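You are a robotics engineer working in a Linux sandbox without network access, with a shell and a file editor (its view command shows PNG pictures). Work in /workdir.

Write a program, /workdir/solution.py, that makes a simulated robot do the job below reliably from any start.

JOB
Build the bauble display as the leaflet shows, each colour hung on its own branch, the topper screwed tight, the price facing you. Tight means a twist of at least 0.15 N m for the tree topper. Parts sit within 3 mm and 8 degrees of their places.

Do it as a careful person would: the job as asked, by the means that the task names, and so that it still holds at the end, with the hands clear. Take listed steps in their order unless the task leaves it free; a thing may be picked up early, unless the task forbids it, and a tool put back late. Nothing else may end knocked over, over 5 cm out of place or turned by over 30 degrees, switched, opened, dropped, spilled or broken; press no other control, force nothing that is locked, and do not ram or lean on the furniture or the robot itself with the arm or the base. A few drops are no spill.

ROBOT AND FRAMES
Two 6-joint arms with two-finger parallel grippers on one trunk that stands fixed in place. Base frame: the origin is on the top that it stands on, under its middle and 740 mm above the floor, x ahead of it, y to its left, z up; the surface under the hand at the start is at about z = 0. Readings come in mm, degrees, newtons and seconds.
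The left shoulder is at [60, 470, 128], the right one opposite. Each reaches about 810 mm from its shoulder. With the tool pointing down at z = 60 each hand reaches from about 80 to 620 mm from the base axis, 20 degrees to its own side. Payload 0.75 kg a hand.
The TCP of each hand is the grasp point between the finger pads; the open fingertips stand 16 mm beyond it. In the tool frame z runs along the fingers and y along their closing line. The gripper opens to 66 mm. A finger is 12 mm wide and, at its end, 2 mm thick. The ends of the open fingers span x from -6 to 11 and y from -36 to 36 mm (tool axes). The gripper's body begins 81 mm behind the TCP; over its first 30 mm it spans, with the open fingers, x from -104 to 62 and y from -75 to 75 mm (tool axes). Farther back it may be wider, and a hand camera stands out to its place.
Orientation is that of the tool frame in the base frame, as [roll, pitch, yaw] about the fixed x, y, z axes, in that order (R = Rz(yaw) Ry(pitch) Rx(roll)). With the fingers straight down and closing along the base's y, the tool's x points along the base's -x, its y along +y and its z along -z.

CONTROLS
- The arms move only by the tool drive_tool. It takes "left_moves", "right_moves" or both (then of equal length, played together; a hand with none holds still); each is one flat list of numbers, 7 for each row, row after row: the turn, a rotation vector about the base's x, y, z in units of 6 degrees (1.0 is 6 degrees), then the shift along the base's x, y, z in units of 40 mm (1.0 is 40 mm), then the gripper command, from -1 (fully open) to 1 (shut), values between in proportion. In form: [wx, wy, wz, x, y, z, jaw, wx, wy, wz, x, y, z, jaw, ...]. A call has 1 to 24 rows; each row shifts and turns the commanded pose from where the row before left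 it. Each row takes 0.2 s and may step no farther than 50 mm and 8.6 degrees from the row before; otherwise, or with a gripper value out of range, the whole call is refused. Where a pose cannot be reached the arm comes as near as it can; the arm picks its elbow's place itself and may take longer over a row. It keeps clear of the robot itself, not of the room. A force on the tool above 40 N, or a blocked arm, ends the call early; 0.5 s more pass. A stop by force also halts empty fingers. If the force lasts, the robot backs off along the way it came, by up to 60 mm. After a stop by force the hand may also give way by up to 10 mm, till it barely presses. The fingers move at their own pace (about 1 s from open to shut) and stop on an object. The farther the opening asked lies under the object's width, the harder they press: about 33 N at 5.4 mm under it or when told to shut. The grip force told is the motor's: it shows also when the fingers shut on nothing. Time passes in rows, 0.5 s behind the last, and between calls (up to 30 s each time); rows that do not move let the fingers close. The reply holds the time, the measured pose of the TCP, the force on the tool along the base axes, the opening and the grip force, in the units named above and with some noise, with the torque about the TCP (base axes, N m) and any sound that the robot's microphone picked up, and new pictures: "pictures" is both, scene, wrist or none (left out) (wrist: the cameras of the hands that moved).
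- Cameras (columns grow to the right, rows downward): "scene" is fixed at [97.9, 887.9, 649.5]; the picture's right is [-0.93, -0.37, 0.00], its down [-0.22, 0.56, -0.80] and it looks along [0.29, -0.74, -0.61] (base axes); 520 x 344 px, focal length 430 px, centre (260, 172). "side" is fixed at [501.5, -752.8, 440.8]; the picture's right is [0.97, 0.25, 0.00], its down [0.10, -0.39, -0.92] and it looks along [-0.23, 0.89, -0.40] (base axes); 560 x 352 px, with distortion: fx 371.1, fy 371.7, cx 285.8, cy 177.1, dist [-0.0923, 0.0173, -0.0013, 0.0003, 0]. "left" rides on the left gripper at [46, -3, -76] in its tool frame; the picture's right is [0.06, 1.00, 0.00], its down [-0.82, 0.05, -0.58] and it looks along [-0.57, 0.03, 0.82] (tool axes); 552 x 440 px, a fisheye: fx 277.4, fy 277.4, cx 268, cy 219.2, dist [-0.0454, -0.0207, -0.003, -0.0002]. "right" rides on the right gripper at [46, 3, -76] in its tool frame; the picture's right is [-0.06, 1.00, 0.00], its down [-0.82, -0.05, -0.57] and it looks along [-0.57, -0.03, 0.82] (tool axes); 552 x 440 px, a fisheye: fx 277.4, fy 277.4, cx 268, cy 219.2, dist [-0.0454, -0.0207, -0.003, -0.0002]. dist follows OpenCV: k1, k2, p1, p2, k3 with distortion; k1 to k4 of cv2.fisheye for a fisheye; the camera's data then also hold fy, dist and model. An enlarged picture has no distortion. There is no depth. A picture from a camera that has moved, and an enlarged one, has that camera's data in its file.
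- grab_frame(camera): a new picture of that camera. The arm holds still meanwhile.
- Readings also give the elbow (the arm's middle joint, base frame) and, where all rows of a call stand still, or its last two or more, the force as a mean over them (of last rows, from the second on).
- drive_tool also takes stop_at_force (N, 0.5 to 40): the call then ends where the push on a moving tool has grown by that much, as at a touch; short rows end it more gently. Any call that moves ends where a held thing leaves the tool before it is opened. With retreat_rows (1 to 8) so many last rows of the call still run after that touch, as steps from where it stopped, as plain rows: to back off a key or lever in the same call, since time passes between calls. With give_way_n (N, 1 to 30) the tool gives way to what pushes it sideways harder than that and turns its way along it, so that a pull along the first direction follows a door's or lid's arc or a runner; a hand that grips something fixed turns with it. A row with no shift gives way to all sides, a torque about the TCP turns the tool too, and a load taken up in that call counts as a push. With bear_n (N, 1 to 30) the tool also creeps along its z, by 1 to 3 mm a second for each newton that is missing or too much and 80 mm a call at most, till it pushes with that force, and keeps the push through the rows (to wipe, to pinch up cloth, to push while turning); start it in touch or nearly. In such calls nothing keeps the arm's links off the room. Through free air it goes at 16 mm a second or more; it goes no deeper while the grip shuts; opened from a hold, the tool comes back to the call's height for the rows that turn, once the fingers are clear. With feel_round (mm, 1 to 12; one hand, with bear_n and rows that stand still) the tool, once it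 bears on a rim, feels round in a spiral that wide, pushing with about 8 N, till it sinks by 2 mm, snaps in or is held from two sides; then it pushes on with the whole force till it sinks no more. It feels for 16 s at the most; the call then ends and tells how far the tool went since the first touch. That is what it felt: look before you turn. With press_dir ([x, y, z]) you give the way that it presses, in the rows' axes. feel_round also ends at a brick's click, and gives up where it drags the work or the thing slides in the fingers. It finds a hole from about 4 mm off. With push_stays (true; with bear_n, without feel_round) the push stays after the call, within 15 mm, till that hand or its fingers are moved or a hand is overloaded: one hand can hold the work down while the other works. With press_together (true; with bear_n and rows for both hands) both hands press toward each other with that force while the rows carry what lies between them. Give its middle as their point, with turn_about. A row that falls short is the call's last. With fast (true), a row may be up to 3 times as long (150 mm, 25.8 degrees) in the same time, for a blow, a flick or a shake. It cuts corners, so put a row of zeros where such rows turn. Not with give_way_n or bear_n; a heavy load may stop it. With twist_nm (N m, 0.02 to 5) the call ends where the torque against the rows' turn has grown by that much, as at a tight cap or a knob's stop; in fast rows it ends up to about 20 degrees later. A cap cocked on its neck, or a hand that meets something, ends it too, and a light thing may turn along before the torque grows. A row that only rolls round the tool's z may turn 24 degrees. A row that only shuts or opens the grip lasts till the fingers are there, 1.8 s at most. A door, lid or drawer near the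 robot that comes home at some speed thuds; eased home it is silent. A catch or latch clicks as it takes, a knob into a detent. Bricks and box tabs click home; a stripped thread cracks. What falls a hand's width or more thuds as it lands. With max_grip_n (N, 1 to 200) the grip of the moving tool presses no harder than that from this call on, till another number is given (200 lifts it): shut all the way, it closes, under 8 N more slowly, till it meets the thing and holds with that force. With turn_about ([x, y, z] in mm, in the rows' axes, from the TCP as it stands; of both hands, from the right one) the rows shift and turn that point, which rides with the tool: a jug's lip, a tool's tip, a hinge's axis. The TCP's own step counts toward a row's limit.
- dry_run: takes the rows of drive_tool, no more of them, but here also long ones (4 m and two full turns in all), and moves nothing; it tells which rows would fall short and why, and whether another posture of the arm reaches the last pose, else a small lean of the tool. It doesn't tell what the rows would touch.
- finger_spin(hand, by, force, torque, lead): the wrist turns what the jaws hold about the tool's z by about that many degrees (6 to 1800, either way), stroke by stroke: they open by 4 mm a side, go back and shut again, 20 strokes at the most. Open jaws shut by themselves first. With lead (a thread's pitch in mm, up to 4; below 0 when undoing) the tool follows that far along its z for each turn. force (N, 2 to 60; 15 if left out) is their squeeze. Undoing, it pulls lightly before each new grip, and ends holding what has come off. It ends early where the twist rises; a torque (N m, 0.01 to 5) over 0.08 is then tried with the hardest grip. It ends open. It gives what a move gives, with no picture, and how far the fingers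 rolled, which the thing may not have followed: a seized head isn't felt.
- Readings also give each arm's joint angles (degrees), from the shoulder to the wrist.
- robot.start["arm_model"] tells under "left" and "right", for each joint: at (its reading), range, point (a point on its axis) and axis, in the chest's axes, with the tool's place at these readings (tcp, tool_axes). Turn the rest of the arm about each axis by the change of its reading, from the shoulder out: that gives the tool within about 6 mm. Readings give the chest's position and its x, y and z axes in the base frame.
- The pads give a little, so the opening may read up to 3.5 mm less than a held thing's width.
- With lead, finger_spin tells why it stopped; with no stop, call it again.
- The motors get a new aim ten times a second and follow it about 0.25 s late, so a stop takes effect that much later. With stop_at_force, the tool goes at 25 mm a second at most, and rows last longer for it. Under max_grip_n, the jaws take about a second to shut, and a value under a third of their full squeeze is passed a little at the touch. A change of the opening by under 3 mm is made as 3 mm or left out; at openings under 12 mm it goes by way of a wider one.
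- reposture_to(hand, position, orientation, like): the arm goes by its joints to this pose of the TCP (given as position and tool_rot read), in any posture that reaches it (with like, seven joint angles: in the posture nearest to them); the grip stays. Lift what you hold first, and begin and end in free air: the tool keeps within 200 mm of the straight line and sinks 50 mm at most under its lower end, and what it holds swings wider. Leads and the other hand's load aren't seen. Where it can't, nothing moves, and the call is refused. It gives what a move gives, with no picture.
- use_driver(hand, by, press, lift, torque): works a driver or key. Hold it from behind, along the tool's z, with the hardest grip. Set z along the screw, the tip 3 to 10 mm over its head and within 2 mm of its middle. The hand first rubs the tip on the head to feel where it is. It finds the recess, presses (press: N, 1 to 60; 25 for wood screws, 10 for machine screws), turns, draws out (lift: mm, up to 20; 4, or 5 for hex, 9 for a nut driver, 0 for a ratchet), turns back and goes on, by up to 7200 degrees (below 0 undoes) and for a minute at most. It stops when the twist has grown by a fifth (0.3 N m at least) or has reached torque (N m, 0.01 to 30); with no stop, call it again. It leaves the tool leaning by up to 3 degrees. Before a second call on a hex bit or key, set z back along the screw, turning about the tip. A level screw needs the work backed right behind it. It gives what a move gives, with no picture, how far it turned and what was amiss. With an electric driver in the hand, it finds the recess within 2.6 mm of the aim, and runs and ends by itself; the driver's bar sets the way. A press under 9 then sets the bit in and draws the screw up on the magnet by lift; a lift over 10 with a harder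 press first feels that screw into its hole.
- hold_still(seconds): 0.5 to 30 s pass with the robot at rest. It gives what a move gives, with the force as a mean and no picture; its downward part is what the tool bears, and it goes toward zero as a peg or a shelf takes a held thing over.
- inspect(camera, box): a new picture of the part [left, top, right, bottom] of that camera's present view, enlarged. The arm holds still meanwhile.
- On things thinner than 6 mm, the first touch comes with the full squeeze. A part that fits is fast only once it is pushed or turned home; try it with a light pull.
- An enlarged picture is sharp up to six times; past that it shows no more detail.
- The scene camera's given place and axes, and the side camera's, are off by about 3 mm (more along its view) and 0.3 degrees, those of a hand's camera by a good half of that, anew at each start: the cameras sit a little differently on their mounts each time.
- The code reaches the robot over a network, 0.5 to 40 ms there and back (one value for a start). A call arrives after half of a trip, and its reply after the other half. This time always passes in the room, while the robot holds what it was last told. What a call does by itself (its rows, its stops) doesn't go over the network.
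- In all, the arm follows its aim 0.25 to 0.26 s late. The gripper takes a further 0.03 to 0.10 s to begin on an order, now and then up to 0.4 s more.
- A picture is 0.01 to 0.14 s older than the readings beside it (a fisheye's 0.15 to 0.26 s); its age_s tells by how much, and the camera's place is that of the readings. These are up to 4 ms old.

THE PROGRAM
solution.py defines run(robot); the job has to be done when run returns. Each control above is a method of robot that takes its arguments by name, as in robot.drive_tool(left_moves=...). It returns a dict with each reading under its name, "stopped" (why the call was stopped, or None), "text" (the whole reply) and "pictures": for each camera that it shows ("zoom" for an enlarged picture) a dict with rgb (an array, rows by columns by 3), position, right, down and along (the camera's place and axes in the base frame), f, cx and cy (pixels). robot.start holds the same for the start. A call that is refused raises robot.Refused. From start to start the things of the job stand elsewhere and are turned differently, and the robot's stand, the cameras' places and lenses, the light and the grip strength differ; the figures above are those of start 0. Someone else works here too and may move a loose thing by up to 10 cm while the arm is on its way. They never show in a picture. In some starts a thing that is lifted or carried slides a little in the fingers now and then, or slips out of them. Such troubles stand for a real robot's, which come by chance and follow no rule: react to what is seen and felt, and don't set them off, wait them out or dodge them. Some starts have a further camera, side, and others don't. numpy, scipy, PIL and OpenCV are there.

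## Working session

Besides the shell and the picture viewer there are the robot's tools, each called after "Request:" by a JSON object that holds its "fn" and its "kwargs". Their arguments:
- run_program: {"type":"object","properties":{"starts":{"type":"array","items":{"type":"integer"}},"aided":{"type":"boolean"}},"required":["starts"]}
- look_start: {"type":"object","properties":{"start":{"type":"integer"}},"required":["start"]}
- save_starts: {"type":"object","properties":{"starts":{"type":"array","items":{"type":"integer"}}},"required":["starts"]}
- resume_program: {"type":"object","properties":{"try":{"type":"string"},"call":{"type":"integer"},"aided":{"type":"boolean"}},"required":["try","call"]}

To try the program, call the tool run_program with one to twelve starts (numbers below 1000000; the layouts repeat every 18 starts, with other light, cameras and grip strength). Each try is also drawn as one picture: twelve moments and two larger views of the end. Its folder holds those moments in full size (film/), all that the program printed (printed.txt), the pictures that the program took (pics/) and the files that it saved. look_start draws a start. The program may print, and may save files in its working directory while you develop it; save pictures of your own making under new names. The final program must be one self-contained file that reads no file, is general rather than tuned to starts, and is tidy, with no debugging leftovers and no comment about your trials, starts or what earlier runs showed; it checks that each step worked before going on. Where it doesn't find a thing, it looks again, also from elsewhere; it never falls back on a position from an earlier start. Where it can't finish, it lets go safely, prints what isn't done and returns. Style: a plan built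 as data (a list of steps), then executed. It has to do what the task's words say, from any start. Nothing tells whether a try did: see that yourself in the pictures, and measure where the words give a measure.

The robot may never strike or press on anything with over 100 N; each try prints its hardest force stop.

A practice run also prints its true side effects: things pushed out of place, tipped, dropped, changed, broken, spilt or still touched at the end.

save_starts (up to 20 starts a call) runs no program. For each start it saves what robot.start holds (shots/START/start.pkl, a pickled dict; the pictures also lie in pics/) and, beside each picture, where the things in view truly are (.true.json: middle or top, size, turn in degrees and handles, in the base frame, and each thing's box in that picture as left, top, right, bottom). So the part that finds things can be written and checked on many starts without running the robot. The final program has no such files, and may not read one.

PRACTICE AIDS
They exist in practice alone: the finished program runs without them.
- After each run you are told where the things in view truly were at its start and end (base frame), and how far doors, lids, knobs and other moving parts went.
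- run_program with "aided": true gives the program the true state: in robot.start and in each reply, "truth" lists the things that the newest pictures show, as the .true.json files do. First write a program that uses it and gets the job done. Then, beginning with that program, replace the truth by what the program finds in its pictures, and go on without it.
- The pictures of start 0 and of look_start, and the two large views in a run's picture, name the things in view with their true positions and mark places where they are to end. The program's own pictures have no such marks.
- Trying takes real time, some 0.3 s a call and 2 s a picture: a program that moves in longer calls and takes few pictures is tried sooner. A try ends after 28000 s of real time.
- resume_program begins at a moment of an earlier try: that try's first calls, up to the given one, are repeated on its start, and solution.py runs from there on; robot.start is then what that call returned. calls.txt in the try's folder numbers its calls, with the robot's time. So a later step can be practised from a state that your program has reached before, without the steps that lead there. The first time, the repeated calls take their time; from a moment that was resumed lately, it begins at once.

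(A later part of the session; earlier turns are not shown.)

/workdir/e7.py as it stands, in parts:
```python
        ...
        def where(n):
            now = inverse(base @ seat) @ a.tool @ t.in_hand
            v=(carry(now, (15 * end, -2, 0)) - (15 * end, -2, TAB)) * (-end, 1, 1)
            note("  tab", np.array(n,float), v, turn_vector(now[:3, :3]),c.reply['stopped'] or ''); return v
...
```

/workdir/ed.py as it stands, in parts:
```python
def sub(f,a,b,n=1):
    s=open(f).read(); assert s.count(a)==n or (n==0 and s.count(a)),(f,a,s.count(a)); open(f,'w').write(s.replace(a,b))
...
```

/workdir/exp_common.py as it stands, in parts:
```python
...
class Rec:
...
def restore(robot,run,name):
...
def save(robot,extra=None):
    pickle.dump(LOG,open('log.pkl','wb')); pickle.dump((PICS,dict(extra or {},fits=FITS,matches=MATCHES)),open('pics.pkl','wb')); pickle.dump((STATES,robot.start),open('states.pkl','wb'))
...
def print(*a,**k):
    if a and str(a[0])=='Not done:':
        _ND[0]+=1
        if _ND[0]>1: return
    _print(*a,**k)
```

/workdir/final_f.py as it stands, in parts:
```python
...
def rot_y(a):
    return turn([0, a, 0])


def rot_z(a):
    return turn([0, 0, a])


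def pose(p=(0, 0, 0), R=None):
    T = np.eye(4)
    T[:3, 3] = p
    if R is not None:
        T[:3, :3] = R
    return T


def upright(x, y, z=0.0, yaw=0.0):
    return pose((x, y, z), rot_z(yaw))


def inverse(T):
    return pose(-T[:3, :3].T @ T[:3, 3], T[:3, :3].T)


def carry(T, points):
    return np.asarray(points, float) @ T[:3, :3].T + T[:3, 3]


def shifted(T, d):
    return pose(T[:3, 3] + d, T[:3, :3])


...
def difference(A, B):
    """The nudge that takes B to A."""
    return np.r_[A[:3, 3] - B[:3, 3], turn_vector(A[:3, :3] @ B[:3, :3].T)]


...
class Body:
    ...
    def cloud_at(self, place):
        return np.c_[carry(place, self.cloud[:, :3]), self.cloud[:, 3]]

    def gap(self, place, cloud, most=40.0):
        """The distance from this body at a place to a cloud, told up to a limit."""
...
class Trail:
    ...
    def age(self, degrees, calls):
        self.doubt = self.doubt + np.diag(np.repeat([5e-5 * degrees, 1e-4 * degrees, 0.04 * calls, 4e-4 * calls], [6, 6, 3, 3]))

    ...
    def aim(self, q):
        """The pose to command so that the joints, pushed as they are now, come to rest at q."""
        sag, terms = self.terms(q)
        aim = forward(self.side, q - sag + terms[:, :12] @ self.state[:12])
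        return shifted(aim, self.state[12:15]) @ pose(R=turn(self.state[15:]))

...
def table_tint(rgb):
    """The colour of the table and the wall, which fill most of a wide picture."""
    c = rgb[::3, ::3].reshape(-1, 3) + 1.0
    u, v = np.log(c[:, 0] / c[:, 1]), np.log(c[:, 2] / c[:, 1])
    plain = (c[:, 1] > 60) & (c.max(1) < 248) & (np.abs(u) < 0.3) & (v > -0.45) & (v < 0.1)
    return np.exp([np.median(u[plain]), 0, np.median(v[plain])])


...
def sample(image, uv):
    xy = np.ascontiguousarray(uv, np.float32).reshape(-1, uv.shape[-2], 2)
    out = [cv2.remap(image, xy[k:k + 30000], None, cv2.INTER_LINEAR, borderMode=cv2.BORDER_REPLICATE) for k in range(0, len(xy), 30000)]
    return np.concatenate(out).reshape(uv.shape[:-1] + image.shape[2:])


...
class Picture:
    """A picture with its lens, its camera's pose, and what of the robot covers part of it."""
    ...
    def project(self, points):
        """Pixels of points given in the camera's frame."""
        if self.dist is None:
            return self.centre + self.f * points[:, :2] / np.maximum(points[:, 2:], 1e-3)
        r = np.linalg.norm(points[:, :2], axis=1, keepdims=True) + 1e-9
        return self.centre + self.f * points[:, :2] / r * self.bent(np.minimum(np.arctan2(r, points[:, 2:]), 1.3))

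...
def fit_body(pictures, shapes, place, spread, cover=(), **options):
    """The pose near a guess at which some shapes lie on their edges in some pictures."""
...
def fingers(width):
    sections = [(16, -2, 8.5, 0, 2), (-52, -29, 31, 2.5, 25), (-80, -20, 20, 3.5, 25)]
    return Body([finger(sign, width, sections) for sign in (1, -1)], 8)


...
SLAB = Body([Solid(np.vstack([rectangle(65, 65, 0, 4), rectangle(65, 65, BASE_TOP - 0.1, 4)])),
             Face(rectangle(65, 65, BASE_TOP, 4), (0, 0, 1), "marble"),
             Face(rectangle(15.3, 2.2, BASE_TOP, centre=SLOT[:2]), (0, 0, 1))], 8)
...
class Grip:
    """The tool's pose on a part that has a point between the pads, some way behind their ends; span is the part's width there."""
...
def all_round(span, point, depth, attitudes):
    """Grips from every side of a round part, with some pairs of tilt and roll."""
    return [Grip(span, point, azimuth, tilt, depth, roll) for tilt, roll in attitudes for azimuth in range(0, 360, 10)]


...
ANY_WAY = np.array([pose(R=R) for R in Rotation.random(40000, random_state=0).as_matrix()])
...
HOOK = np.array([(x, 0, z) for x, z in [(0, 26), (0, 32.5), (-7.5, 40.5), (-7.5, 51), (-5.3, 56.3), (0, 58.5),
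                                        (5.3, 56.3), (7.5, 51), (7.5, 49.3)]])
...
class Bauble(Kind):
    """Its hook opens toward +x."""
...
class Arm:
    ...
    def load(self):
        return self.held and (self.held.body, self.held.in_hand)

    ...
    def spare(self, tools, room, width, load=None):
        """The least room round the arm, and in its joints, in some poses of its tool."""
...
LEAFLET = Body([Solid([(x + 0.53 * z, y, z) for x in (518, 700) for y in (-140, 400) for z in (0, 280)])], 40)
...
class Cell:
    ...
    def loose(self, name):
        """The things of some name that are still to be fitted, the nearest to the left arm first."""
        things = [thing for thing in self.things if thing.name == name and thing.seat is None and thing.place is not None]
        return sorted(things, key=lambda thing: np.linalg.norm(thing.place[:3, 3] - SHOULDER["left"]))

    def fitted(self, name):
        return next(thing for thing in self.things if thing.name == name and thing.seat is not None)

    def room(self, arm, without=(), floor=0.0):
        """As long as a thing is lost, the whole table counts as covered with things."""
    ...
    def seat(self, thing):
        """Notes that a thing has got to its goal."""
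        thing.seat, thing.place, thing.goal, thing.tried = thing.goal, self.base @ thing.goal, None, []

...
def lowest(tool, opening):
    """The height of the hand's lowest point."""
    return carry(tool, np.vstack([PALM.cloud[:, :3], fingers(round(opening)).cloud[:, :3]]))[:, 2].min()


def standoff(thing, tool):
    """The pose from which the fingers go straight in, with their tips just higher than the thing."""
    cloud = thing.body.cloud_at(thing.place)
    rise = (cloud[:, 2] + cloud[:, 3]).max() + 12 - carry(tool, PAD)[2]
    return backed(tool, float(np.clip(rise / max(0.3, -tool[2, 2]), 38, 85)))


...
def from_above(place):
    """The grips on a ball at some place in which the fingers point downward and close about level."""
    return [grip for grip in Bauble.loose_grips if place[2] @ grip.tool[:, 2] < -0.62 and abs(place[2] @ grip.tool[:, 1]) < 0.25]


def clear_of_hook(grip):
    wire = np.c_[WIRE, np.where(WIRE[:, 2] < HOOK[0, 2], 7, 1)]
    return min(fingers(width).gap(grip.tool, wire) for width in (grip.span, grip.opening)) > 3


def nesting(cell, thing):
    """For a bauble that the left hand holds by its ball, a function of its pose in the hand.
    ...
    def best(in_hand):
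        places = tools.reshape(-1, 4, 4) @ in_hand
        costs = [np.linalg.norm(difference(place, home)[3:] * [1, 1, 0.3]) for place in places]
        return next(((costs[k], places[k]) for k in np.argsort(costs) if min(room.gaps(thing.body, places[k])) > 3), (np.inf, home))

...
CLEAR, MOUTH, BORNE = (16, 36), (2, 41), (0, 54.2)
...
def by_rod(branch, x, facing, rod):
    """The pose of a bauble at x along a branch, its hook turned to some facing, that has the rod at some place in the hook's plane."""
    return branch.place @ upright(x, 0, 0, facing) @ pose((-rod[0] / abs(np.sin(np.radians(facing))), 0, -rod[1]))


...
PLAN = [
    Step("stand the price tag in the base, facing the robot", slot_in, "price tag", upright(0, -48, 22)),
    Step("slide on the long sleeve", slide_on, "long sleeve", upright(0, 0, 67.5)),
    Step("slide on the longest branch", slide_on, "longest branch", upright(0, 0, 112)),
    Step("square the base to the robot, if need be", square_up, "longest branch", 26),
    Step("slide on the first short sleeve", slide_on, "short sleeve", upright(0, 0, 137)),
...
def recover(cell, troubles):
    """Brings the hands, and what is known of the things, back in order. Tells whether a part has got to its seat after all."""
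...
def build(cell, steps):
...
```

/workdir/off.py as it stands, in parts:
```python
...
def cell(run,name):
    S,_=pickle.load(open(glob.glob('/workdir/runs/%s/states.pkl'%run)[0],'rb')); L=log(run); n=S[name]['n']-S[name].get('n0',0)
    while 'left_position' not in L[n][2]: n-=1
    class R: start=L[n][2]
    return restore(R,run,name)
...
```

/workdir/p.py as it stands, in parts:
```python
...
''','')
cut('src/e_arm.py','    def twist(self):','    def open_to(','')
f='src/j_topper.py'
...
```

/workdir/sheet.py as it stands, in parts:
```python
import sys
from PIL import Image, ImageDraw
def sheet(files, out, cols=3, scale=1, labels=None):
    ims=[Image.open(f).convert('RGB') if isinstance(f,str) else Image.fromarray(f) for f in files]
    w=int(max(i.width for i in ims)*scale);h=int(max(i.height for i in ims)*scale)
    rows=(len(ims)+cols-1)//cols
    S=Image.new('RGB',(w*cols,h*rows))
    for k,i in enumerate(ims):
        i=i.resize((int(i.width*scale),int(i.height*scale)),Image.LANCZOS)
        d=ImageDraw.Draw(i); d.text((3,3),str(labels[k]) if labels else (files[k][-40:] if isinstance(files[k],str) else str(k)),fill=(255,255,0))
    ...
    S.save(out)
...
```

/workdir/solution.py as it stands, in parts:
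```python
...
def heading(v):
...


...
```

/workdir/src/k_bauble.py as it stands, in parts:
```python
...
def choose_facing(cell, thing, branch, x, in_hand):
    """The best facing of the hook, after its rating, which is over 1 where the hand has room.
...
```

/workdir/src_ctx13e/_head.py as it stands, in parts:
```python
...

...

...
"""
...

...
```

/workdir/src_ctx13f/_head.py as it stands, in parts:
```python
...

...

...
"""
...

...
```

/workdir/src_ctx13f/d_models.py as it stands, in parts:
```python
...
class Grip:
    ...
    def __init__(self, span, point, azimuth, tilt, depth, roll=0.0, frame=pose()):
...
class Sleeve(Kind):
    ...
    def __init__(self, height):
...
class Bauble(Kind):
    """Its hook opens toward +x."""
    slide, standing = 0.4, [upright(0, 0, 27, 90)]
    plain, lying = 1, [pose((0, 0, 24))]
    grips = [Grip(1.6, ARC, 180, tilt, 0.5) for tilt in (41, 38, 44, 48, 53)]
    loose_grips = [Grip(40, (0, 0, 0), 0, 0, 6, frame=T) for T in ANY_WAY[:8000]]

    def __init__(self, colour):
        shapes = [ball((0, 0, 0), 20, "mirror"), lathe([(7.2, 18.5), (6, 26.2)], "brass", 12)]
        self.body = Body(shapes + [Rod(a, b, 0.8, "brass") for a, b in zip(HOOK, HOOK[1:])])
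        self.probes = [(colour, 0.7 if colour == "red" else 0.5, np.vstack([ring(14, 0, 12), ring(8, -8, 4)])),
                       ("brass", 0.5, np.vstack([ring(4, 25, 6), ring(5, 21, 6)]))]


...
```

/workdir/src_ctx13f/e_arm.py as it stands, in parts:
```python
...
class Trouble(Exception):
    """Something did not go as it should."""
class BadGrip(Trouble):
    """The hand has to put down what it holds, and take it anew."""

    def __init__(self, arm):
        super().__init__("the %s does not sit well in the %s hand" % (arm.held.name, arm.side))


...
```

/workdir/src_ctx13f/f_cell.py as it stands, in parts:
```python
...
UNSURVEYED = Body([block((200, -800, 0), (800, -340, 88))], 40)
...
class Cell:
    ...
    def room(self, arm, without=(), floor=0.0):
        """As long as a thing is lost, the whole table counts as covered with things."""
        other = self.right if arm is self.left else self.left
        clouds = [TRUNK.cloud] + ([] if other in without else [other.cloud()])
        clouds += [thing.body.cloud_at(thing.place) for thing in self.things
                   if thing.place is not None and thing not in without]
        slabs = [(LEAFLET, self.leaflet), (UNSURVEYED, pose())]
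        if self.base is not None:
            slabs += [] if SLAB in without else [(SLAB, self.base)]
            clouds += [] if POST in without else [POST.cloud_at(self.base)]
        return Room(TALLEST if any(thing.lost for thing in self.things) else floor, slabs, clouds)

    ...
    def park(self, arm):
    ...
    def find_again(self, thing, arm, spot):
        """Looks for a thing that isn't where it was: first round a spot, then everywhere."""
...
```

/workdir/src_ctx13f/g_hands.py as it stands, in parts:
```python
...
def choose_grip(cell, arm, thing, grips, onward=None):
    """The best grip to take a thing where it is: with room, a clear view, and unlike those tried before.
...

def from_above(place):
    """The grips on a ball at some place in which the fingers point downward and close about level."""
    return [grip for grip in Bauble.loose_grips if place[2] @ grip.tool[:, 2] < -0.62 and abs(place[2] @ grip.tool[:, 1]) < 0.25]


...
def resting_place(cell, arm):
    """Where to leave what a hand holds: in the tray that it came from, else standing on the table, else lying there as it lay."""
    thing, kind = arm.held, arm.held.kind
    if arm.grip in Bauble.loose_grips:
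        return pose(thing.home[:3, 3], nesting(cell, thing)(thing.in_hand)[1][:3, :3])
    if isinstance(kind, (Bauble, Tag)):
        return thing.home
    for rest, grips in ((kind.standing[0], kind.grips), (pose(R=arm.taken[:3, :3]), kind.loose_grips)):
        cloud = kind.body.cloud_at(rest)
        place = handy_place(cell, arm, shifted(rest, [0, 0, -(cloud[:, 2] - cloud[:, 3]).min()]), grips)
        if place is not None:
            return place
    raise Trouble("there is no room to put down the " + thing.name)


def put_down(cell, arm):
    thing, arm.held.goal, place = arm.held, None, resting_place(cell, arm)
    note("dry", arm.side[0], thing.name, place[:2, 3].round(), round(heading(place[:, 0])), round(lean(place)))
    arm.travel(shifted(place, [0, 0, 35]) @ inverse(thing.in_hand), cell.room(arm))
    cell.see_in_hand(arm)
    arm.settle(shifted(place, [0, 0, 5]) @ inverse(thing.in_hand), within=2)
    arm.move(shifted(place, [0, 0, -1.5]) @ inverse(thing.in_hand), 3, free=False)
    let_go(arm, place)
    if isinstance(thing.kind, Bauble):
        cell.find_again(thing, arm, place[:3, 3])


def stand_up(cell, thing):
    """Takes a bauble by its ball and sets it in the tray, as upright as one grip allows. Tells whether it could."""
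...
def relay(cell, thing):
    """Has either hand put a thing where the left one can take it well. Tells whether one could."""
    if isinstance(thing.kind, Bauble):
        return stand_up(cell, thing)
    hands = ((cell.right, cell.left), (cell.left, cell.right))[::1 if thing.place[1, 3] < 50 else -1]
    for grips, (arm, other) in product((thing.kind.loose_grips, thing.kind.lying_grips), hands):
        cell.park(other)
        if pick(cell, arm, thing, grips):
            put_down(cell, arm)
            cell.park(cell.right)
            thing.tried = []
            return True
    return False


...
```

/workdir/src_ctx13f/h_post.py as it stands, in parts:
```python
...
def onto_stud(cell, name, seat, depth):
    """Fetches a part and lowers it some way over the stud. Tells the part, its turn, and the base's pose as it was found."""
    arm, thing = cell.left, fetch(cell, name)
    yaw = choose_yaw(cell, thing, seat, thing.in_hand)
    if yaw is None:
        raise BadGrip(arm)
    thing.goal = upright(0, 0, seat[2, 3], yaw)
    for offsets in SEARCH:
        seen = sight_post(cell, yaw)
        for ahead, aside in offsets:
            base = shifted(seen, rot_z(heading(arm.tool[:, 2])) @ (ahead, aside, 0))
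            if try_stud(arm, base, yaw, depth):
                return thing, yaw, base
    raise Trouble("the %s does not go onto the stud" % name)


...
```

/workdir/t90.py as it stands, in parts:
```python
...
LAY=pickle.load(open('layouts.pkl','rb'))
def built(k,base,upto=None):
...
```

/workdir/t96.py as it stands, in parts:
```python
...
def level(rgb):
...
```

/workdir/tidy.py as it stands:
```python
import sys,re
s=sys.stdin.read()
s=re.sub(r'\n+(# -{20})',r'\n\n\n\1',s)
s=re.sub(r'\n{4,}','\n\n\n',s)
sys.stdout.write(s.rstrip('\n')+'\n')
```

```bash
cd /workdir && export OMP_NUM_THREADS=1 OPENBLAS_NUM_THREADS=1 && cat > t110.py <<'E'
import os; os.environ.setdefault('SRC','final_f.py')
from t90 import *
from sheet import sheet
ims=[]
for k in range(18):
    s=pickle.load(open(f'shots/{k}/start.pkl','rb')); d=s['pictures']['scene']; p=Picture(d,table_tint(d['rgb']))
    X,Y=np.meshgrid(np.arange(700,300,-1.),np.arange(450,-200,-1.),indexing='ij')
    uv=p.project(carry(inverse(p.camera),np.c_[X.ravel(),Y.ravel(),0*X.ravel()])).reshape(*X.shape,2)
    im=sample(d['rgb'],uv).copy()
    c=built(k,LAY[k][0],1); x=518+c.leaflet[0,3]
    cv2.line(im,(50,int(700-x)),(590,int(700-x)),(255,0,0),1)
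    ims.append(im)
sheet(ims,'v/a.png',4,0.7,[str(k) for k in range(18)])
E
python t110.py
```

```text
(no output)
```

View /workdir/v/a.png

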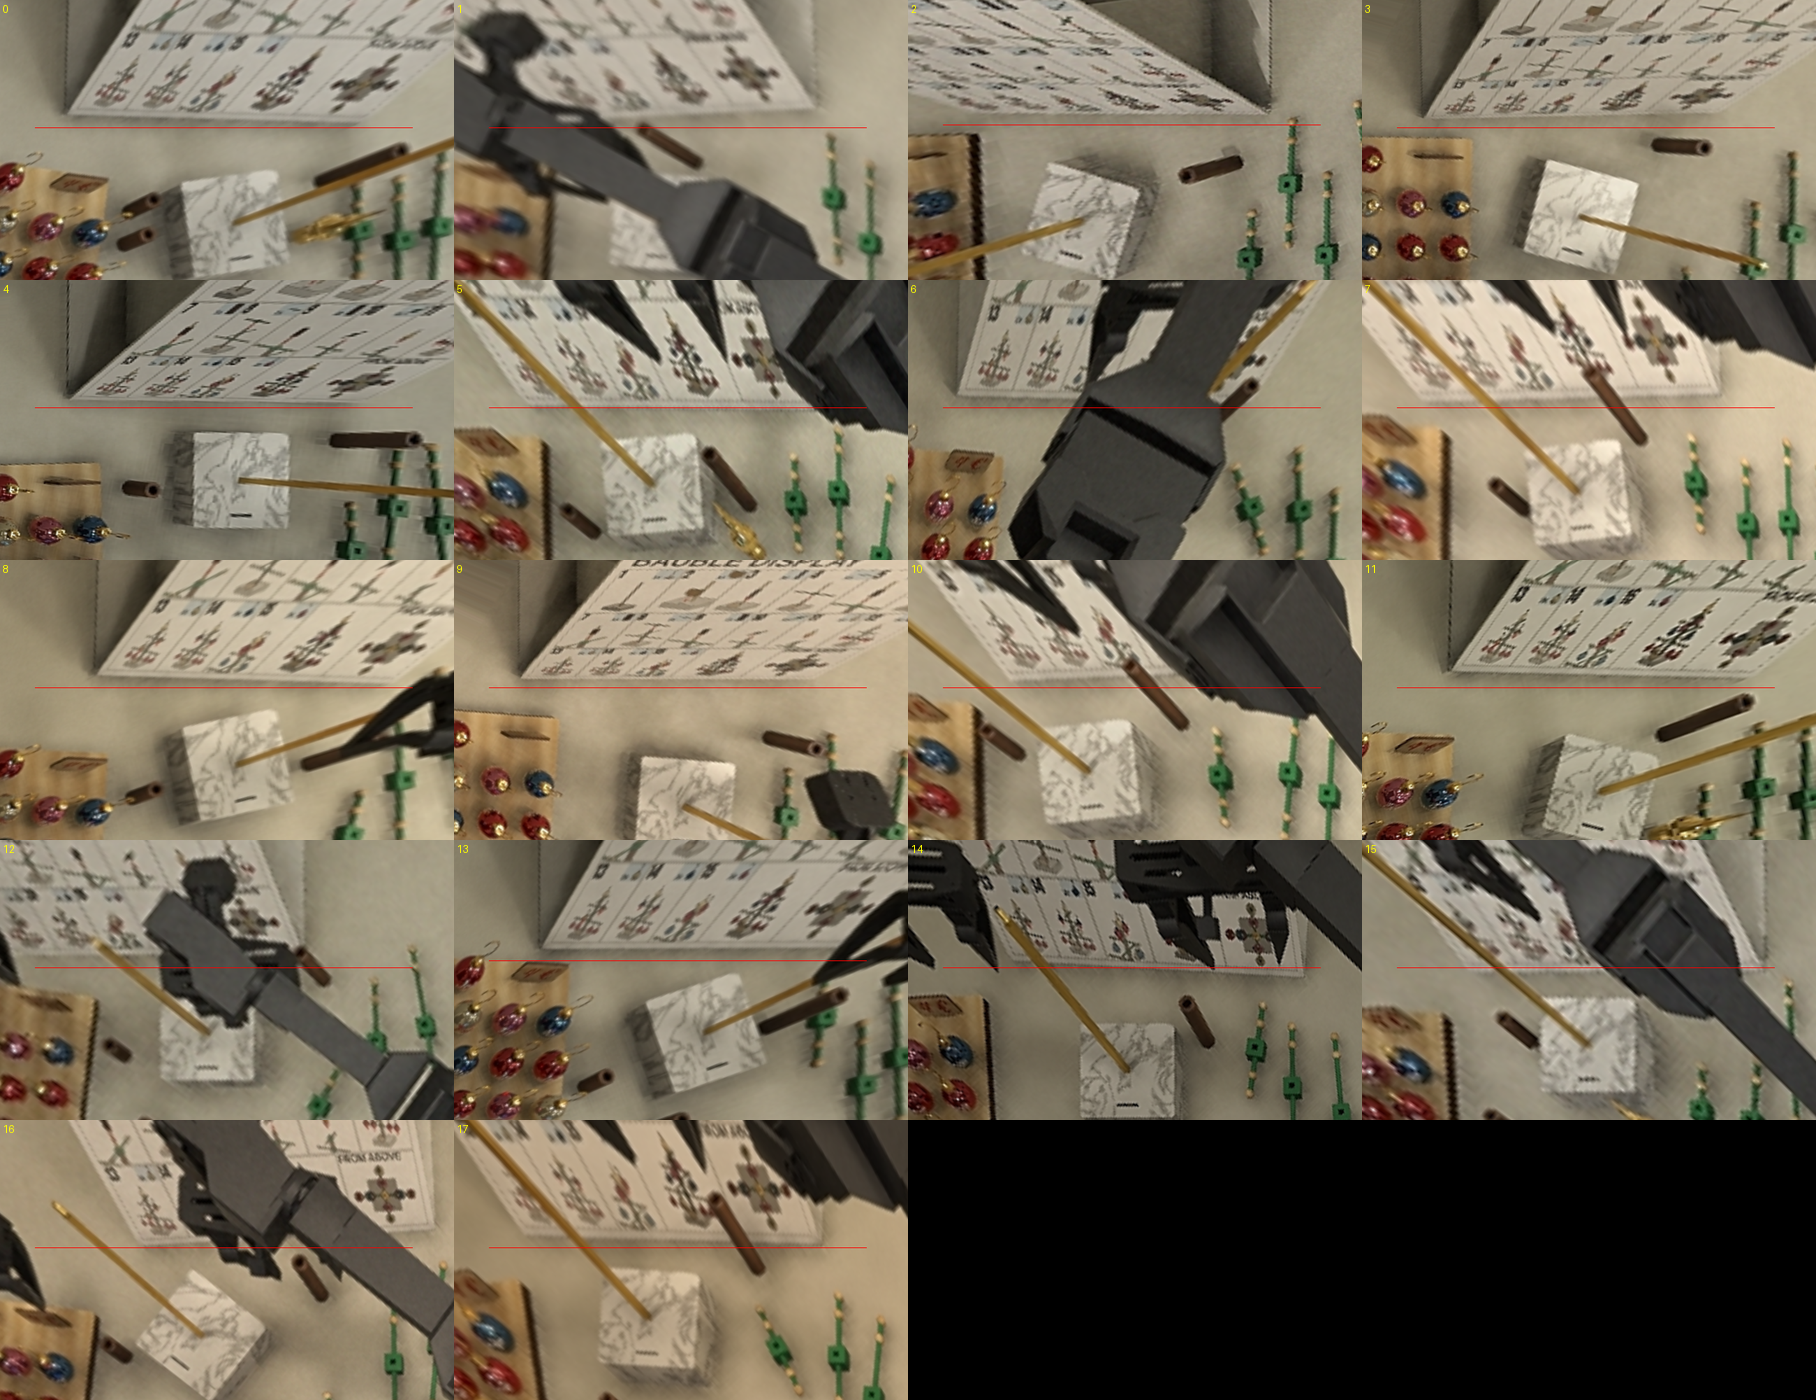

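```bash
cd /workdir && export OMP_NUM_THREADS=1 OPENBLAS_NUM_THREADS=1 && cat src/a_geom.py | sed -n 1,110p; cat > t111.py <<'E'
# dropped baubles: which grips have room
import os; os.environ.setdefault('SRC','final_f.py')
from t90 import *
def lying(x,y,yaw,spin):
    for droop in np.arange(0,40,0.5):
        T=pose((x,y,20),rot_z(yaw)@rot_y(90+droop)@rot_z(spin))
        if carry(T,HOOK)[:,2].min()<0.9: return T
def case(seed):
    r=np.random.default_rng(seed); k=seed%18; base=LAY[k][0]
    if k==16: base=upright(*base[:2,3],0,-108)
    c=built(k,base); steps=[s for s in PLAN if s.action is hang]; n=r.integers(10)
    for s in steps[:n]:
        t=c.loose(s.part)[0]; b=c.fitted(s.where[0]); t.goal=inverse(c.base)@by_rod(b,s.where[1],90,BORNE); c.seat(t)
    s=steps[n]; t=c.loose(s.part)[0]; b=c.fitted(s.where[0]); end=carry(b.place,(np.sign(s.where[1])*(b.kind.end+20),0,0))
    foot=518+c.leaflet[0,3]+r.uniform(5,22); tag=''
    while True:
        p=(t.home[:3,3]+(end-t.home[:3,3])*r.uniform(0.2,1.1))[:2]+r.normal(0,50,2); tag='free'
        q=carry(inverse(c.base),(*p,0))
        if np.abs(q[:2]).max()<86:
            i=np.abs(q[:2]).argmax(); q[i]=np.sign(q[i])*(86+r.choice([0,1])*r.uniform(0,60)); p=carry(c.base,q)[:2]; tag='base'
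        if p[0]>foot-12: p[0]=foot-12; tag='leaf'
        T=lying(*p,r.uniform(0,360),r.choice([90,-90,90,-90,180]))
        cl=t.body.cloud_at(T)
        if SLAB.gap(c.base,cl)<0 or LEAFLET.gap(pose((foot-518,0,0)),cl)<-1.5: continue
        if any(o.body.gap(o.place,cl)<0 for o in c.things if o is not t): continue
        break
    t.place=T
    return c,t,n,tag
def quick(c,t,grips):
    arm=c.left; room=c.room(arm,[t],-12)
    for g in grips:
        tool=t.place@g.tool
        if lowest(tool,g.opening)>0 and arm.spare([tool,standoff(t,tool),shifted(tool,[0,0,40])],room,g.opening)>1: return True
    return False
STEM=[Grip(4,(0,0,33),0,0,4,frame=T) for T in ANY_WAY[:20000] if abs(T[2,1])<0.15]
def job(seed):
    c,t,n,tag=case(seed); best=nesting(c,t)
    ok=[g for g in from_above(t.place) if clear_of_hook(g)]
    a=quick(c,t,(g for g in ok if best(inverse(g.tool))[0]<100))
    c.leaflet=pose((max(c.leaflet[0,3],t.place[0,3]+12-518),0,0))
    b=a or quick(c,t,(g for g in ok if best(inverse(g.tool))[0]<100))
    d=b or quick(c,t,ok)
    e=d or quick(c,t,(g for g in Bauble.loose_grips if t.place[2]@g.tool[:,2]<-0.25 and abs(t.place[2]@g.tool[:,1])<0.45 and clear_of_hook(g)))
    f=e or quick(c,t,(g for g in STEM if t.place[2]@g.tool[:,2]<-0.4 and abs(t.place[2]@g.tool[:,1])<0.4 and min(fingers(w).gap(g.tool,np.array([[0,0,0,20.]])) for w in (0,17))>2))
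    return seed,n,tag,a,b,d,e,f,t.place[:2,3],carry(inverse(c.base),t.place[:3,3])[:2]
if __name__=='__main__':
    from multiprocessing import Pool
    R=Pool(2).map(job,range(200)); pickle.dump(R,open('v/mc.pkl','wb'))
    for tag in ('free','base','leaf'):
        x=np.array([r[3:8] for r in R if r[2]==tag]); print(tag,len(x),x.mean(0).round(2))
    for r in R:
        if not r[7]: print(r[:3],r[8].round(),r[9].round())
E
time timeout 550 python t111.py
```

```text
# ---------------------------------------------------------------- poses

def turn(vector):
    """Rotation matrix of a rotation vector in degrees."""
    return cv2.Rodrigues(np.radians(np.asarray(vector, float)))[0]


def turn_vector(R):
    return np.degrees(Rotation.from_matrix(R).as_rotvec())


def rot_x(a):
    return turn([a, 0, 0])


def rot_y(a):
    return turn([0, a, 0])


def rot_z(a):
    return turn([0, 0, a])


def pose(p=(0, 0, 0), R=None):
    T = np.eye(4)
    T[:3, 3] = p
    if R is not None:
        T[:3, :3] = R
    return T


def upright(x, y, z=0.0, yaw=0.0):
    return pose((x, y, z), rot_z(yaw))


def inverse(T):
    return pose(-T[:3, :3].T @ T[:3, 3], T[:3, :3].T)


def carry(T, points):
    return np.asarray(points, float) @ T[:3, :3].T + T[:3, 3]


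def shifted(T, d):
    return pose(T[:3, 3] + d, T[:3, :3])


def nudged(T, d):
    """T shifted by d[:3] and turned by d[3:] about its own origin, in the outer axes."""
    return pose(T[:3, 3] + d[:3], turn(d[3:]) @ T[:3, :3])


def difference(A, B):
    """The nudge that takes B to A."""
    return np.r_[A[:3, 3] - B[:3, 3], turn_vector(A[:3, :3] @ B[:3, :3].T)]


def play(place, pivot, sizes):
    """The covariance of a pose that may shift along, and turn about, the axes of a pivot by some sizes."""
    R = pivot[:3, :3]
    B = np.block([[R, np.radians(np.cross(R.T, place[:3, 3] - pivot[:3, 3]).T)], [np.zeros((3, 3)), R]]) * sizes
    return B @ B.T


def heading(v):
    return float(np.degrees(np.arctan2(v[1], v[0])))


def wrap(a, period=360.0):
    return (a + period / 2) % period - period / 2


def unit(v):
    v = np.asarray(v, float)
    return v / (np.linalg.norm(v, axis=-1, keepdims=True) + 1e-12)


def lean(T):
    """Degrees between the z axis of T and the vertical."""
    return float(np.degrees(np.arccos(np.clip(T[2, 2], -1, 1))))


def pointing(azimuth, tilt):
    """Tool axes with the fingers tilted from straight down toward an azimuth, closing level."""
    return rot_z(azimuth) @ rot_y(180 - tilt)


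# ---------------------------------------------------------------- shapes
# Every shape gives its outline as seen from an eye, what it hides, distances to it, and a cloud.

def along_edges(a, b, spacing):
    """Points spread over the segments a-b, and the segment that each belongs to."""
    counts = np.maximum(1, np.round(np.linalg.norm(b - a, axis=1) / spacing)).astype(int)
    index = np.repeat(np.arange(len(a)), counts)
    step = np.arange(len(index)) - np.repeat(np.cumsum(counts) - counts, counts)
    return a[index] + ((step + 0.5) / counts[index])[:, None] * (b - a)[index], index


class Solid:
    """The convex hull of some points."""

    def __init__(self, points, material=None, creases=True):
        self.material, self.creases = material, creases
        self.corners = np.asarray(points, float)
        hull = ConvexHull(self.corners)
        self.planes = np.unique(np.round(hull.equations, 6), axis=0)
        edges = []
        for i, (face, neighbours) in enumerate(zip(hull.simplices, hull.neighbors)):
            for k, j in enumerate(neighbours):
                if j > i and hull.equations[i, :3] @ hull.equations[j, :3] < 0.99999:
free 163 [0.84 0.84 0.87 0.91 0.96]
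base 35 [0.4  0.4  0.46 0.63 0.83]
leaf 2 [0.  0.5 0.5 0.5 0.5]
(0, np.int64(8), 'free') [465. 195.] [-27.  97.]
(3, np.int64(8), 'base') [492. 140.] [-11. 103.]
(38, np.int64(2), 'base') [365.  80.] [86. -3.]
(62, np.int64(4), 'leaf') [524. 170.] [  4. 131.]
(75, np.int64(6), 'free') [354.  20.] [141.   1.]
(102, np.int64(4), 'base') [492. 124.] [10. 86.]
(124, np.int64(8), 'base') [513. 116.] [ -9. 142.]
(125, np.int64(4), 'base') [507. 112.] [ 23. 123.]
(140, np.int64(6), 'free') [467. -16.] [135. 108.]
(142, np.int64(0), 'free') [379.  44.] [100.  37.]
(157, np.int64(0), 'free') [496. -69.] [227.  21.]
(176, np.int64(2), 'free') [442. -81.] [200.  83.]
(180, np.int64(2), 'base') [428.  55.] [105.  40.]
(186, np.int64(0), 'free') [480.  50.] [118.  60.]
real	6m29.758s
user	11m2.416s
sys	0m0.607s
```

```bash
cd /workdir && export OMP_NUM_THREADS=1 OPENBLAS_NUM_THREADS=1 && cat > t112.py <<'E'
import json
from t111 import *
def load(n):
    d=json.load(open(f'runs/064_start13958/pics/{n}_zoom.json')); d['rgb']=cv2.imread(f'runs/064_start13958/pics/{n}_zoom.png')[:,:,::-1].copy(); return d
d=load(1299); p=Picture(d,table_tint(d['rgb'])); B=upright(394.6,146,0,-78.4)
seen,fit=fit_body([p],SLAB.shapes,B,[20,20,20,4,4,4],slide=70,turns=range(-6,7,3),reaches=(14,10,6,4,2.5,2))
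print(fit.support,difference(seen,B),d['rgb'].shape)
cam=B@inverse(seen)@p.camera
h,w=d['rgb'].shape[:2]
for name,(u,v),z in (('ball',(246/303*w,(673-606)/303*h),20),('hook',(232/303*w,(702-606)/303*h),6)):
    r=cam[:3,:3]@np.r_[(np.array([u,v])-p.centre)/p.f,1]; print(name,cam[:3,3]+r*(z-cam[2,3])/r[2])
E
python t112.py; cat full.py res.py mk.sh; python -c "print(13958%18)"
```

```text
[np.float64(0.6363636363636364)] [-0.98880205 11.72586119 -5.84344166  1.93045272  0.29947315  0.20713089] (552, 552, 3)
ball [507.91984338 267.31967509  20.        ]
hook [519.6799274  217.48220343   6.        ]
def run(robot):
    robot=Rec(robot)
    try: build(Cell(robot),list(PLAN))
    except Exception: print(traceback.format_exc()[-700:])
    finally: save(robot)
RES=('049_start3533','s7'); UPTO=11
def run(robot):
    robot=Rec(robot)
    try:
        c=restore(robot,*RES); n=0 if RES[1]=='ready' else int(RES[1][1:])
        if n==0: c.leaflet = pose((max(0, c.loose("price tag")[0].place[0, 3] + 40 - LEAFLET.low[0]), 0, 0))
        del PLAN[UPTO:]; build(c,list(PLAN[n:]))
    except Exception: print(traceback.format_exc()[-700:])
    finally: save(robot)
#!/bin/bash
# mk.sh [experiment.py]
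if [ -n "$1" ]; then cat src/_head.py src/[a-y]_*.py exp_common.py $1 > solution.py; else cat src/_head.py src/[a-z]_*.py | grep -vE '^\s*(note|mark)\(' | python tidy.py > solution.py; fi
python -c "import ast;ast.parse(open('solution.py').read())"
8
```

```bash
cd /workdir && export OMP_NUM_THREADS=1 OPENBLAS_NUM_THREADS=1 && cat > t113.py <<'E'
from t111 import *
def real(x=520,y=267,yaw=-90,spin=0):
    c=built(8,upright(394.6,146,0,-78.4)); steps=[s for s in PLAN if s.action is hang]
    for s in steps[:9]:
        t=c.loose(s.part)[0]; b=c.fitted(s.where[0]); t.goal=inverse(c.base)@by_rod(b,s.where[1],90,BORNE); c.seat(t)
    t=c.loose('pink bauble')[0]; t.place=lying(x,y,yaw,spin); return c,t,9,'real'
BALL=[g for g in (Grip(40,(0,0,0),0,0,3.5,frame=T) for T in ANY_WAY[:12000]) if clear_of_hook(g)]
CAP=all_round(9,(0,0,27),4,product((55,70,85),(0,180)))
def best(c,t,grips,arm):
    room=c.room(arm,[t],-12); out=[]
    for g in grips:
        tool=t.place@g.tool
        if tool[2,2]<-0.2 and abs(tool[2,1])<0.5 and lowest(tool,g.opening)>0 and arm.spare([tool],room,g.opening)>1:
            out.append(arm.spare([tool,standoff(t,tool),shifted(tool,[0,0,40])],room,g.opening))
            if out[-1]>8: break
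    return round(max(out+[-9]))
def job(seed):
    c,t,n,tag=case(seed) if isinstance(seed,int) else real(*seed)
    c.leaflet=pose((max(c.leaflet[0,3],t.place[0,3]+12-518),0,0))
    return seed,int(n),tag,t.place[:2,3].round(),[best(c,t,g,a) for g in (BALL,CAP) for a in (c.left,c.right)]
if __name__=='__main__':
    from multiprocessing import Pool
    seeds=[(520,267,-90,0),(520,267,-95,180),(520,267,90,90),(520,267,180,90),(520,20,90,90),(520,20,180,90)]+[r[0] for r in pickle.load(open('v/mc.pkl','rb')) if not r[3]]
    for r in Pool(2).imap(job,seeds): print(*r,flush=True)
E
time timeout 570 python t113.py
```

```text
(520, 267, -90, 0) 9 real [520. 267.] [7, -9, -9, -9]
(520, 267, -95, 180) 9 real [520. 267.] [7, -9, -9, -9]
(520, 267, 90, 90) 9 real [520. 267.] [2, -9, 5, -9]
(520, 267, 180, 90) 9 real [520. 267.] [14, -9, 9, -9]
(520, 20, 90, 90) 9 real [520.  20.] [-9, 6, -9, -9]
(520, 20, 180, 90) 9 real [520.  20.] [-9, 4, -9, -9]
0 8 free [465. 195.] [0, -9, -9, -9]
3 8 base [492. 140.] [-9, -9, -9, -9]
4 7 base [415. 278.] [6, -9, -9, -9]
5 6 base [362. 246.] [-9, -9, 2, -9]
8 7 free [336. 244.] [5, -9, 12, -9]
10 7 free [372. 255.] [-9, -9, -2, -9]
11 1 free [336. 306.] [10, -9, -9, -9]
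28 6 base [354.  47.] [1, 1, -9, -9]
34 0 free [344.  16.] [14, 12, -9, 13]
38 2 base [365.  80.] [-9, -4, -9, 9]
40 5 free [325.  72.] [9, 9, -9, -9]
42 0 free [468. -84.] [8, 18, -9, -9]
62 4 leaf [524. 170.] [-9, -9, -9, -9]
63 4 free [349. 363.] [4, -9, -9, -9]
74 1 free [422. 288.] [4, -9, 4, -9]
75 6 free [354.  20.] [-9, 5, -9, 12]
81 0 free [370.  33.] [6, 10, 10, 11]
83 7 free [375. 246.] [3, -9, -9, -9]
88 5 free [301. 221.] [13, -2, 2, -9]
90 6 base [375.  67.] [-9, -5, -8, -8]
93 9 free [403. 311.] [13, -9, 7, -9]
94 0 base [398.  48.] [-9, 5, 15, 13]
102 4 base [492. 124.] [-9, -9, -9, -9]
108 0 base [328. 235.] [-9, -9, 1, -9]
111 4 free [414. 250.] [-9, -9, -9, -9]
113 2 base [399.  24.] [2, 10, 13, 13]
119 4 free [450. 145.] [4, -9, -9, -9]
124 8 base [513. 116.] [-9, -9, -9, -9]
125 4 base [507. 112.] [-9, -9, -9, -9]
137 4 base [390. 262.] [-6, -9, -9, -9]
140 6 free [467. -16.] [-9, 11, -9, 8]
142 0 free [379.  44.] [-1, 9, -9, 19]
143 9 base [301. 157.] [7, -7, 13, -9]
148 0 base [420.  -9.] [14, 14, -9, 13]
150 5 base [321. 116.] [6, 3, -9, -9]
151 7 base [445. 166.] [7, -9, -9, -9]
153 6 free [374. 293.] [0, -9, -9, -9]
157 0 free [496. -69.] [-9, 18, -9, -9]
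174 3 base [397. 252.] [6, -9, -9, -9]
176 2 free [442. -81.] [-9, 18, -9, -2]
180 2 base [428.  55.] [-9, 14, -9, -9]
182 7 free [404. 255.] [-9, -9, -9, -9]
185 2 free [434. -25.] [10, 11, -9, -9]
186 0 free [480.  50.] [-9, 9, -9, -9]
187 5 base [279. 183.] [11, -9, -5, -5]
188 4 leaf [523. 276.] [13, -9, 13, -9]
193 6 base [482. 185.] [-9, -9, -9, -9]
195 2 free [358. -69.] [15, 14, -9, -9]
198 4 free [365. 264.] [-9, -9, -9, -9]
real	0m38.474s
user	1m3.154s
sys	0m0.479s
```

```bash
cd /workdir && export OMP_NUM_THREADS=1 OPENBLAS_NUM_THREADS=1 && cat > /tmp/e1.py <<'E'
import sys; sys.path.insert(0,'/workdir')
from ed import sub
sub('src/d_models.py','''    loose_grips = [Grip(40, (0, 0, 0), 0, 0, 6, frame=T) for T in ANY_WAY[:8000]]
''','''    loose_grips = [Grip(40, (0, 0, 0), 0, 0, 6, frame=T) for T in ANY_WAY[:8000]]
    lying_grips = [Grip(40, (0, 0, 0), 0, 0, 3.5, frame=T) for T in ANY_WAY[:12000]]
''')
sub('src/g_hands.py','''def from_above(place):
    """The grips on a ball at some place in which the fingers point downward and close about level."""
    return [grip for grip in Bauble.loose_grips if place[2] @ grip.tool[:, 2] < -0.62 and abs(place[2] @ grip.tool[:, 1]) < 0.25]
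''','''def from_above(place, grips=Bauble.loose_grips, dip=0.62, slope=0.25):
    """The grips on a ball at some place in which the fingers point downward and close about level."""
    return [grip for grip in grips if place[2] @ grip.tool[:, 2] < -dip and abs(place[2] @ grip.tool[:, 1]) < slope]
''')
sub('src/g_hands.py','''    if isinstance(kind, (Bauble, Tag)):
        return thing.home
    for rest, grips in ((kind.standing[0], kind.grips), (pose(R=arm.taken[:3, :3]), kind.loose_grips)):
''','''    lying = pose(R=arm.taken[:3, :3])
    ways = [(kind.standing[0], kind.grips), (lying, kind.loose_grips)]
    if arm.grip in Bauble.lying_grips:
        ways = [(lying, filter(clear_of_hook, from_above(lying)))]
    elif isinstance(kind, (Bauble, Tag)):
        return thing.home
    for rest, grips in ways:
''')
sub('src/g_hands.py','''        cell.find_again(thing, arm, place[:3, 3])


def stand_up''','''        cell.park(cell.right)
        cell.find_again(thing, cell.left, place[:3, 3])


def stand_up''')
sub('src/g_hands.py','''    if isinstance(thing.kind, Bauble):
        return stand_up(cell, thing)
''','''    ways = [thing.kind.loose_grips, thing.kind.lying_grips]
    if isinstance(thing.kind, Bauble):
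        if stand_up(cell, thing):
            return True
        ways = [list(filter(clear_of_hook, from_above(thing.place, Bauble.lying_grips, 0.2, 0.5)))]
''')
sub('src/g_hands.py','''product((thing.kind.loose_grips, thing.kind.lying_grips), hands)''','''product(ways, hands)''')
sub('src/f_cell.py','''        """As long as a thing is lost, the whole table counts as covered with things."""
''','''        """As long as a thing is lost, the whole table counts as covered with things. The leaflet stands behind what lies against it."""
''')
sub('src/f_cell.py','''        clouds += [thing.body.cloud_at(thing.place) for thing in self.things
                   if thing.place is not None and thing not in without]
        slabs = [(LEAFLET, self.leaflet), (UNSURVEYED, pose())]
''','''        placed = {thing: thing.body.cloud_at(thing.place) for thing in self.things if thing.place is not None}
        clouds += [cloud for thing, cloud in placed.items() if thing not in without]
        overlap = max([0] + [-LEAFLET.gap(self.leaflet, cloud) for thing, cloud in placed.items() if thing in without])
        slabs = [(LEAFLET, shifted(self.leaflet, (min(overlap, 20), 0, 0))), (UNSURVEYED, pose())]
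''')
sub('src/e_arm.py','''    def __init__(self, arm):
        super().__init__("the %s does not sit well in the %s hand" % (arm.held.name, arm.side))
''','''    def __init__(self, arm, fault="does not sit well"):
        super().__init__("the %s in the %s hand %s" % (arm.held.name, arm.side, fault))
''')
sub('src/h_post.py','''    raise Trouble("the %s does not go onto the stud" % name)''','''    raise BadGrip(arm, "does not go onto the stud")''')
E
python /tmp/e1.py && ./mk.sh && python lint.py; cp solution.py cand_g.py
cat > t114.py <<'E'
import os; os.environ['SRC']='cand_g.py'
from t113 import *
import time
def job(seed):
    c,t,n,tag=case(seed) if isinstance(seed,int) else real(*seed)
    t0=time.time(); ways=list(filter(clear_of_hook,from_above(t.place,Bauble.lying_grips,0.2,0.5)))
    for a in (c.left,c.right)[::1 if t.place[1,3]>=50 else -1]:
        g=choose_grip(c,a,t,ways)
        if g: break
    else: return seed,'none',round(time.time()-t0)
    tool=t.place@g.tool; t1=time.time()-t0
    a.grip=g; a.held=t; a.taken=t.place; t.in_hand=inverse(g.tool); t.place=None
    try: p=resting_place(c,a)
    except Trouble as e: return seed,a.side,str(e),tool[2,1:3].round(2)
    t.place,t.in_hand,a.held=p,None,None; best=nesting(c,t)
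    return seed,a.side,len(ways),tool[2,1:3].round(2),round(heading(tool[:,2])),p[:3,3].round(),[w for w in (16,45,100) if quick(c,t,(g for g in from_above(p) if clear_of_hook(g) and best(inverse(g.tool))[0]<w))][:1],round(t1),round(time.time()-t0)
if __name__=='__main__':
    from multiprocessing import Pool
    for r in Pool(2).imap(job,[(520,267,-90,0),(520,20,90,90),4,8,11,34,40,63,75,83,94,119,142,150,151,180,187]): print(*r,flush=True)
E
timeout 560 python t114.py
```

```text
unused def run
unused in hides {'eye', 'margin'}
unused in cloud {'spacing'}
attrs never read set()
undefined set()
lines 2380 longest 140 over 140: 0
(520, 267, -90, 0) left 1232 [-0.49 -0.82] -54 [170.  40.  20.] [16] 2 9
(520, 20, 90, 90) right 1280 [ 0.49 -0.75] 49 [230. -20.  20.] [45] 1 11
4 left 1245 [-0.31 -0.71] -65 [170. 250.  20.] [45] 3 13
8 left 1245 [-0.11 -0.91] 17 [200.  70.  20.] [45] 2 12
11 left 1280 [ 0.32 -0.93] -13 [170. 100.  20.] [45] 3 12
34 right 1280 [ 0.26 -0.7 ] 143 [170. -80.  20.] [100] 3 11
40 left 1245 [ 0.08 -0.9 ] 3 [200. 100.  20.] [45] 3 12
63 left 1280 [-0.38 -0.93] 60 [170. -20.  20.] [100] 3 15
75 right 1197 [-0.13 -0.77] 81 [170. 190.  20.] [16] 2 9
83 left there is no room to put down the blue bauble [-0.07 -0.44]
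94 right 1245 [ 0.43 -0.42] 75 [200.  70.  20.] [45] 1 8
119 left 1197 [ 0.35 -0.79] -124 [ 230. -140.   20.] [45] 2 13
142 right 1197 [ 0.26 -0.56] 119 [170. 130.  20.] [45] 2 9
150 left 1245 [ 0.48 -0.64] -42 [230. 190.  20.] [45] 3 13
151 left 1280 [-0.44 -0.88] -77 [200. 280.  20.] [45] 3 15
180 right 1280 [-0.48 -0.62] 117 [320. -50.  20.] [100] 5 18
187 left 1245 [ 0.15 -0.8 ] -72 [170. 220.  20.] [45] 3 14
```

```bash
cd /workdir && cat > rdy.py <<'E'
def run(robot):
    robot=Rec(robot)
    try: build(Cell(robot),[])
    except Exception: print(traceback.format_exc()[-700:])
    finally: save(robot)
E
./mk.sh rdy.py
```

```text
(no output)
```

Request:
{"fn": "run_program", "kwargs": {"starts": [13958]}}

```text
start 13958: the program ran to its end; ended at 90 s after 70 calls; force stops 0; side effects: none; picture: runs/065_start13958/film.png
truly, at the start (base frame, mm): marble base middle [395.0, 146.0, 141.0], turned -78.0 degrees; long sleeve middle [407.0, 14.0, 38.0], turned -68.0 degrees; longest branch middle [397.0, -251.0, 7.0], turned 1.0 degrees; hooked bauble middle [215.0, 469.0, 47.0], turned -93.0 degrees; hooked bauble middle [272.0, 406.0, 47.0], turned -93.0 degrees; hooked bauble middle [269.0, 346.0, 47.0], turned -93.0 degrees; hooked bauble middle [395.0, 460.0, 47.0], turned -93.0 degrees; short sleeve middle [200.0, 204.0, 18.0], turned -116.0 degrees; long branch middle [426.0, -186.0, 7.0], turned 12.0 degrees; hooked bauble middle [209.0, 349.0, 47.0], turned -93.0 degrees; hooked bauble middle [335.0, 463.0, 47.0], turned -93.0 degrees; short sleeve middle [222.0, 252.0, 18.0], turned -74.0 degrees; short branch middle [381.0, -108.0, 7.0], turned 1.0 degrees; hooked bauble middle [275.0, 466.0, 47.0], turned -93.0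 degrees; hooked bauble middle [329.0, 343.0, 47.0], turned -93.0 degrees; short sleeve middle [359.0, 263.0, 18.0], turned -60.0 degrees
truly, at the end (base frame, mm): marble base middle [395.0, 146.0, 141.0], turned -78.0 degrees; long sleeve middle [407.0, 14.0, 38.0], turned -68.0 degrees; longest branch middle [397.0, -251.0, 7.0], turned 1.0 degrees; hooked bauble middle [215.0, 469.0, 47.0], turned -93.0 degrees; hooked bauble middle [272.0, 406.0, 47.0], turned -93.0 degrees; hooked bauble middle [269.0, 346.0, 47.0], turned -93.0 degrees; hooked bauble middle [395.0, 460.0, 47.0], turned -93.0 degrees; short sleeve middle [200.0, 204.0, 18.0], turned -116.0 degrees; long branch middle [426.0, -186.0, 7.0], turned 12.0 degrees; hooked bauble middle [209.0, 349.0, 47.0], turned -93.0 degrees; hooked bauble middle [335.0, 463.0, 47.0], turned -93.0 degrees; short sleeve middle [222.0, 252.0, 18.0], turned -74.0 degrees; short branch middle [381.0, -108.0, 7.0], turned 1.0 degrees; hooked bauble middle [275.0, 466.0, 47.0], turned -93.0 degrees; hooked bauble middle [329.0, 343.0, 47.0], turned -93.0 degrees; short sleeve middle [359.0, 263.0, 18.0], turned -60.0 degrees
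```

```bash
cd /workdir && cat > res2.py <<'E'
def run(robot):
    robot=Rec(robot)
    try:
        c=restore(robot,'065_start13958','ready')
        for a in (c.left,c.right): a.aim=a.trail.aim(a.read); a.trail.age(0,1000)
        n=max(i for i,s in enumerate(PLAN) if s.action is hang)
        for s in PLAN[:n]:
            if s.action in (slot_in,slide_on,tighten):
                t=c.loose(s.part)[0]; t.goal=s.where; c.seat(t)
            if s.action is hang:
                t=c.loose(s.part)[0]; b=c.fitted(s.where[0]); X=s.where[1]
                t.goal=inverse(c.base)@by_rod(b,X,max(choose_facing(c,t,b,X,inverse(g.tool)) for g in t.kind.grips)[1],BORNE); c.seat(t)
        print('hung pink',[t.place[:3,3] for t in c.things if t.name=='pink bauble'])
        c.loose('pink bauble')[0].place=None
        recover(c,[Trouble('x')])
        build(c,list(PLAN[n:]))
    except Exception: print(traceback.format_exc()[-700:])
    finally: save(robot)
E
./mk.sh res2.py; python - <<'E'
import os; os.environ['SRC']='cand_g.py'
from t113 import *
c,t,_,_=real(); print([t.place[:3,3].round() for t in c.things if t.name=='pink bauble'])
E
```

```text
[array([444., 156., 208.]), array([520., 267.,  20.])]
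```

```bash
cd /workdir && sed -i 's/t=c.loose(s.part)\[0\]; t.goal=s.where; c.seat(t)/t=c.loose(s.part)[0]; t.goal=s.where@upright(0,0,0,180*(s.part=="shortest branch")); c.seat(t)/' res2.py && ./mk.sh res2.py
```

```text
(no output)
```

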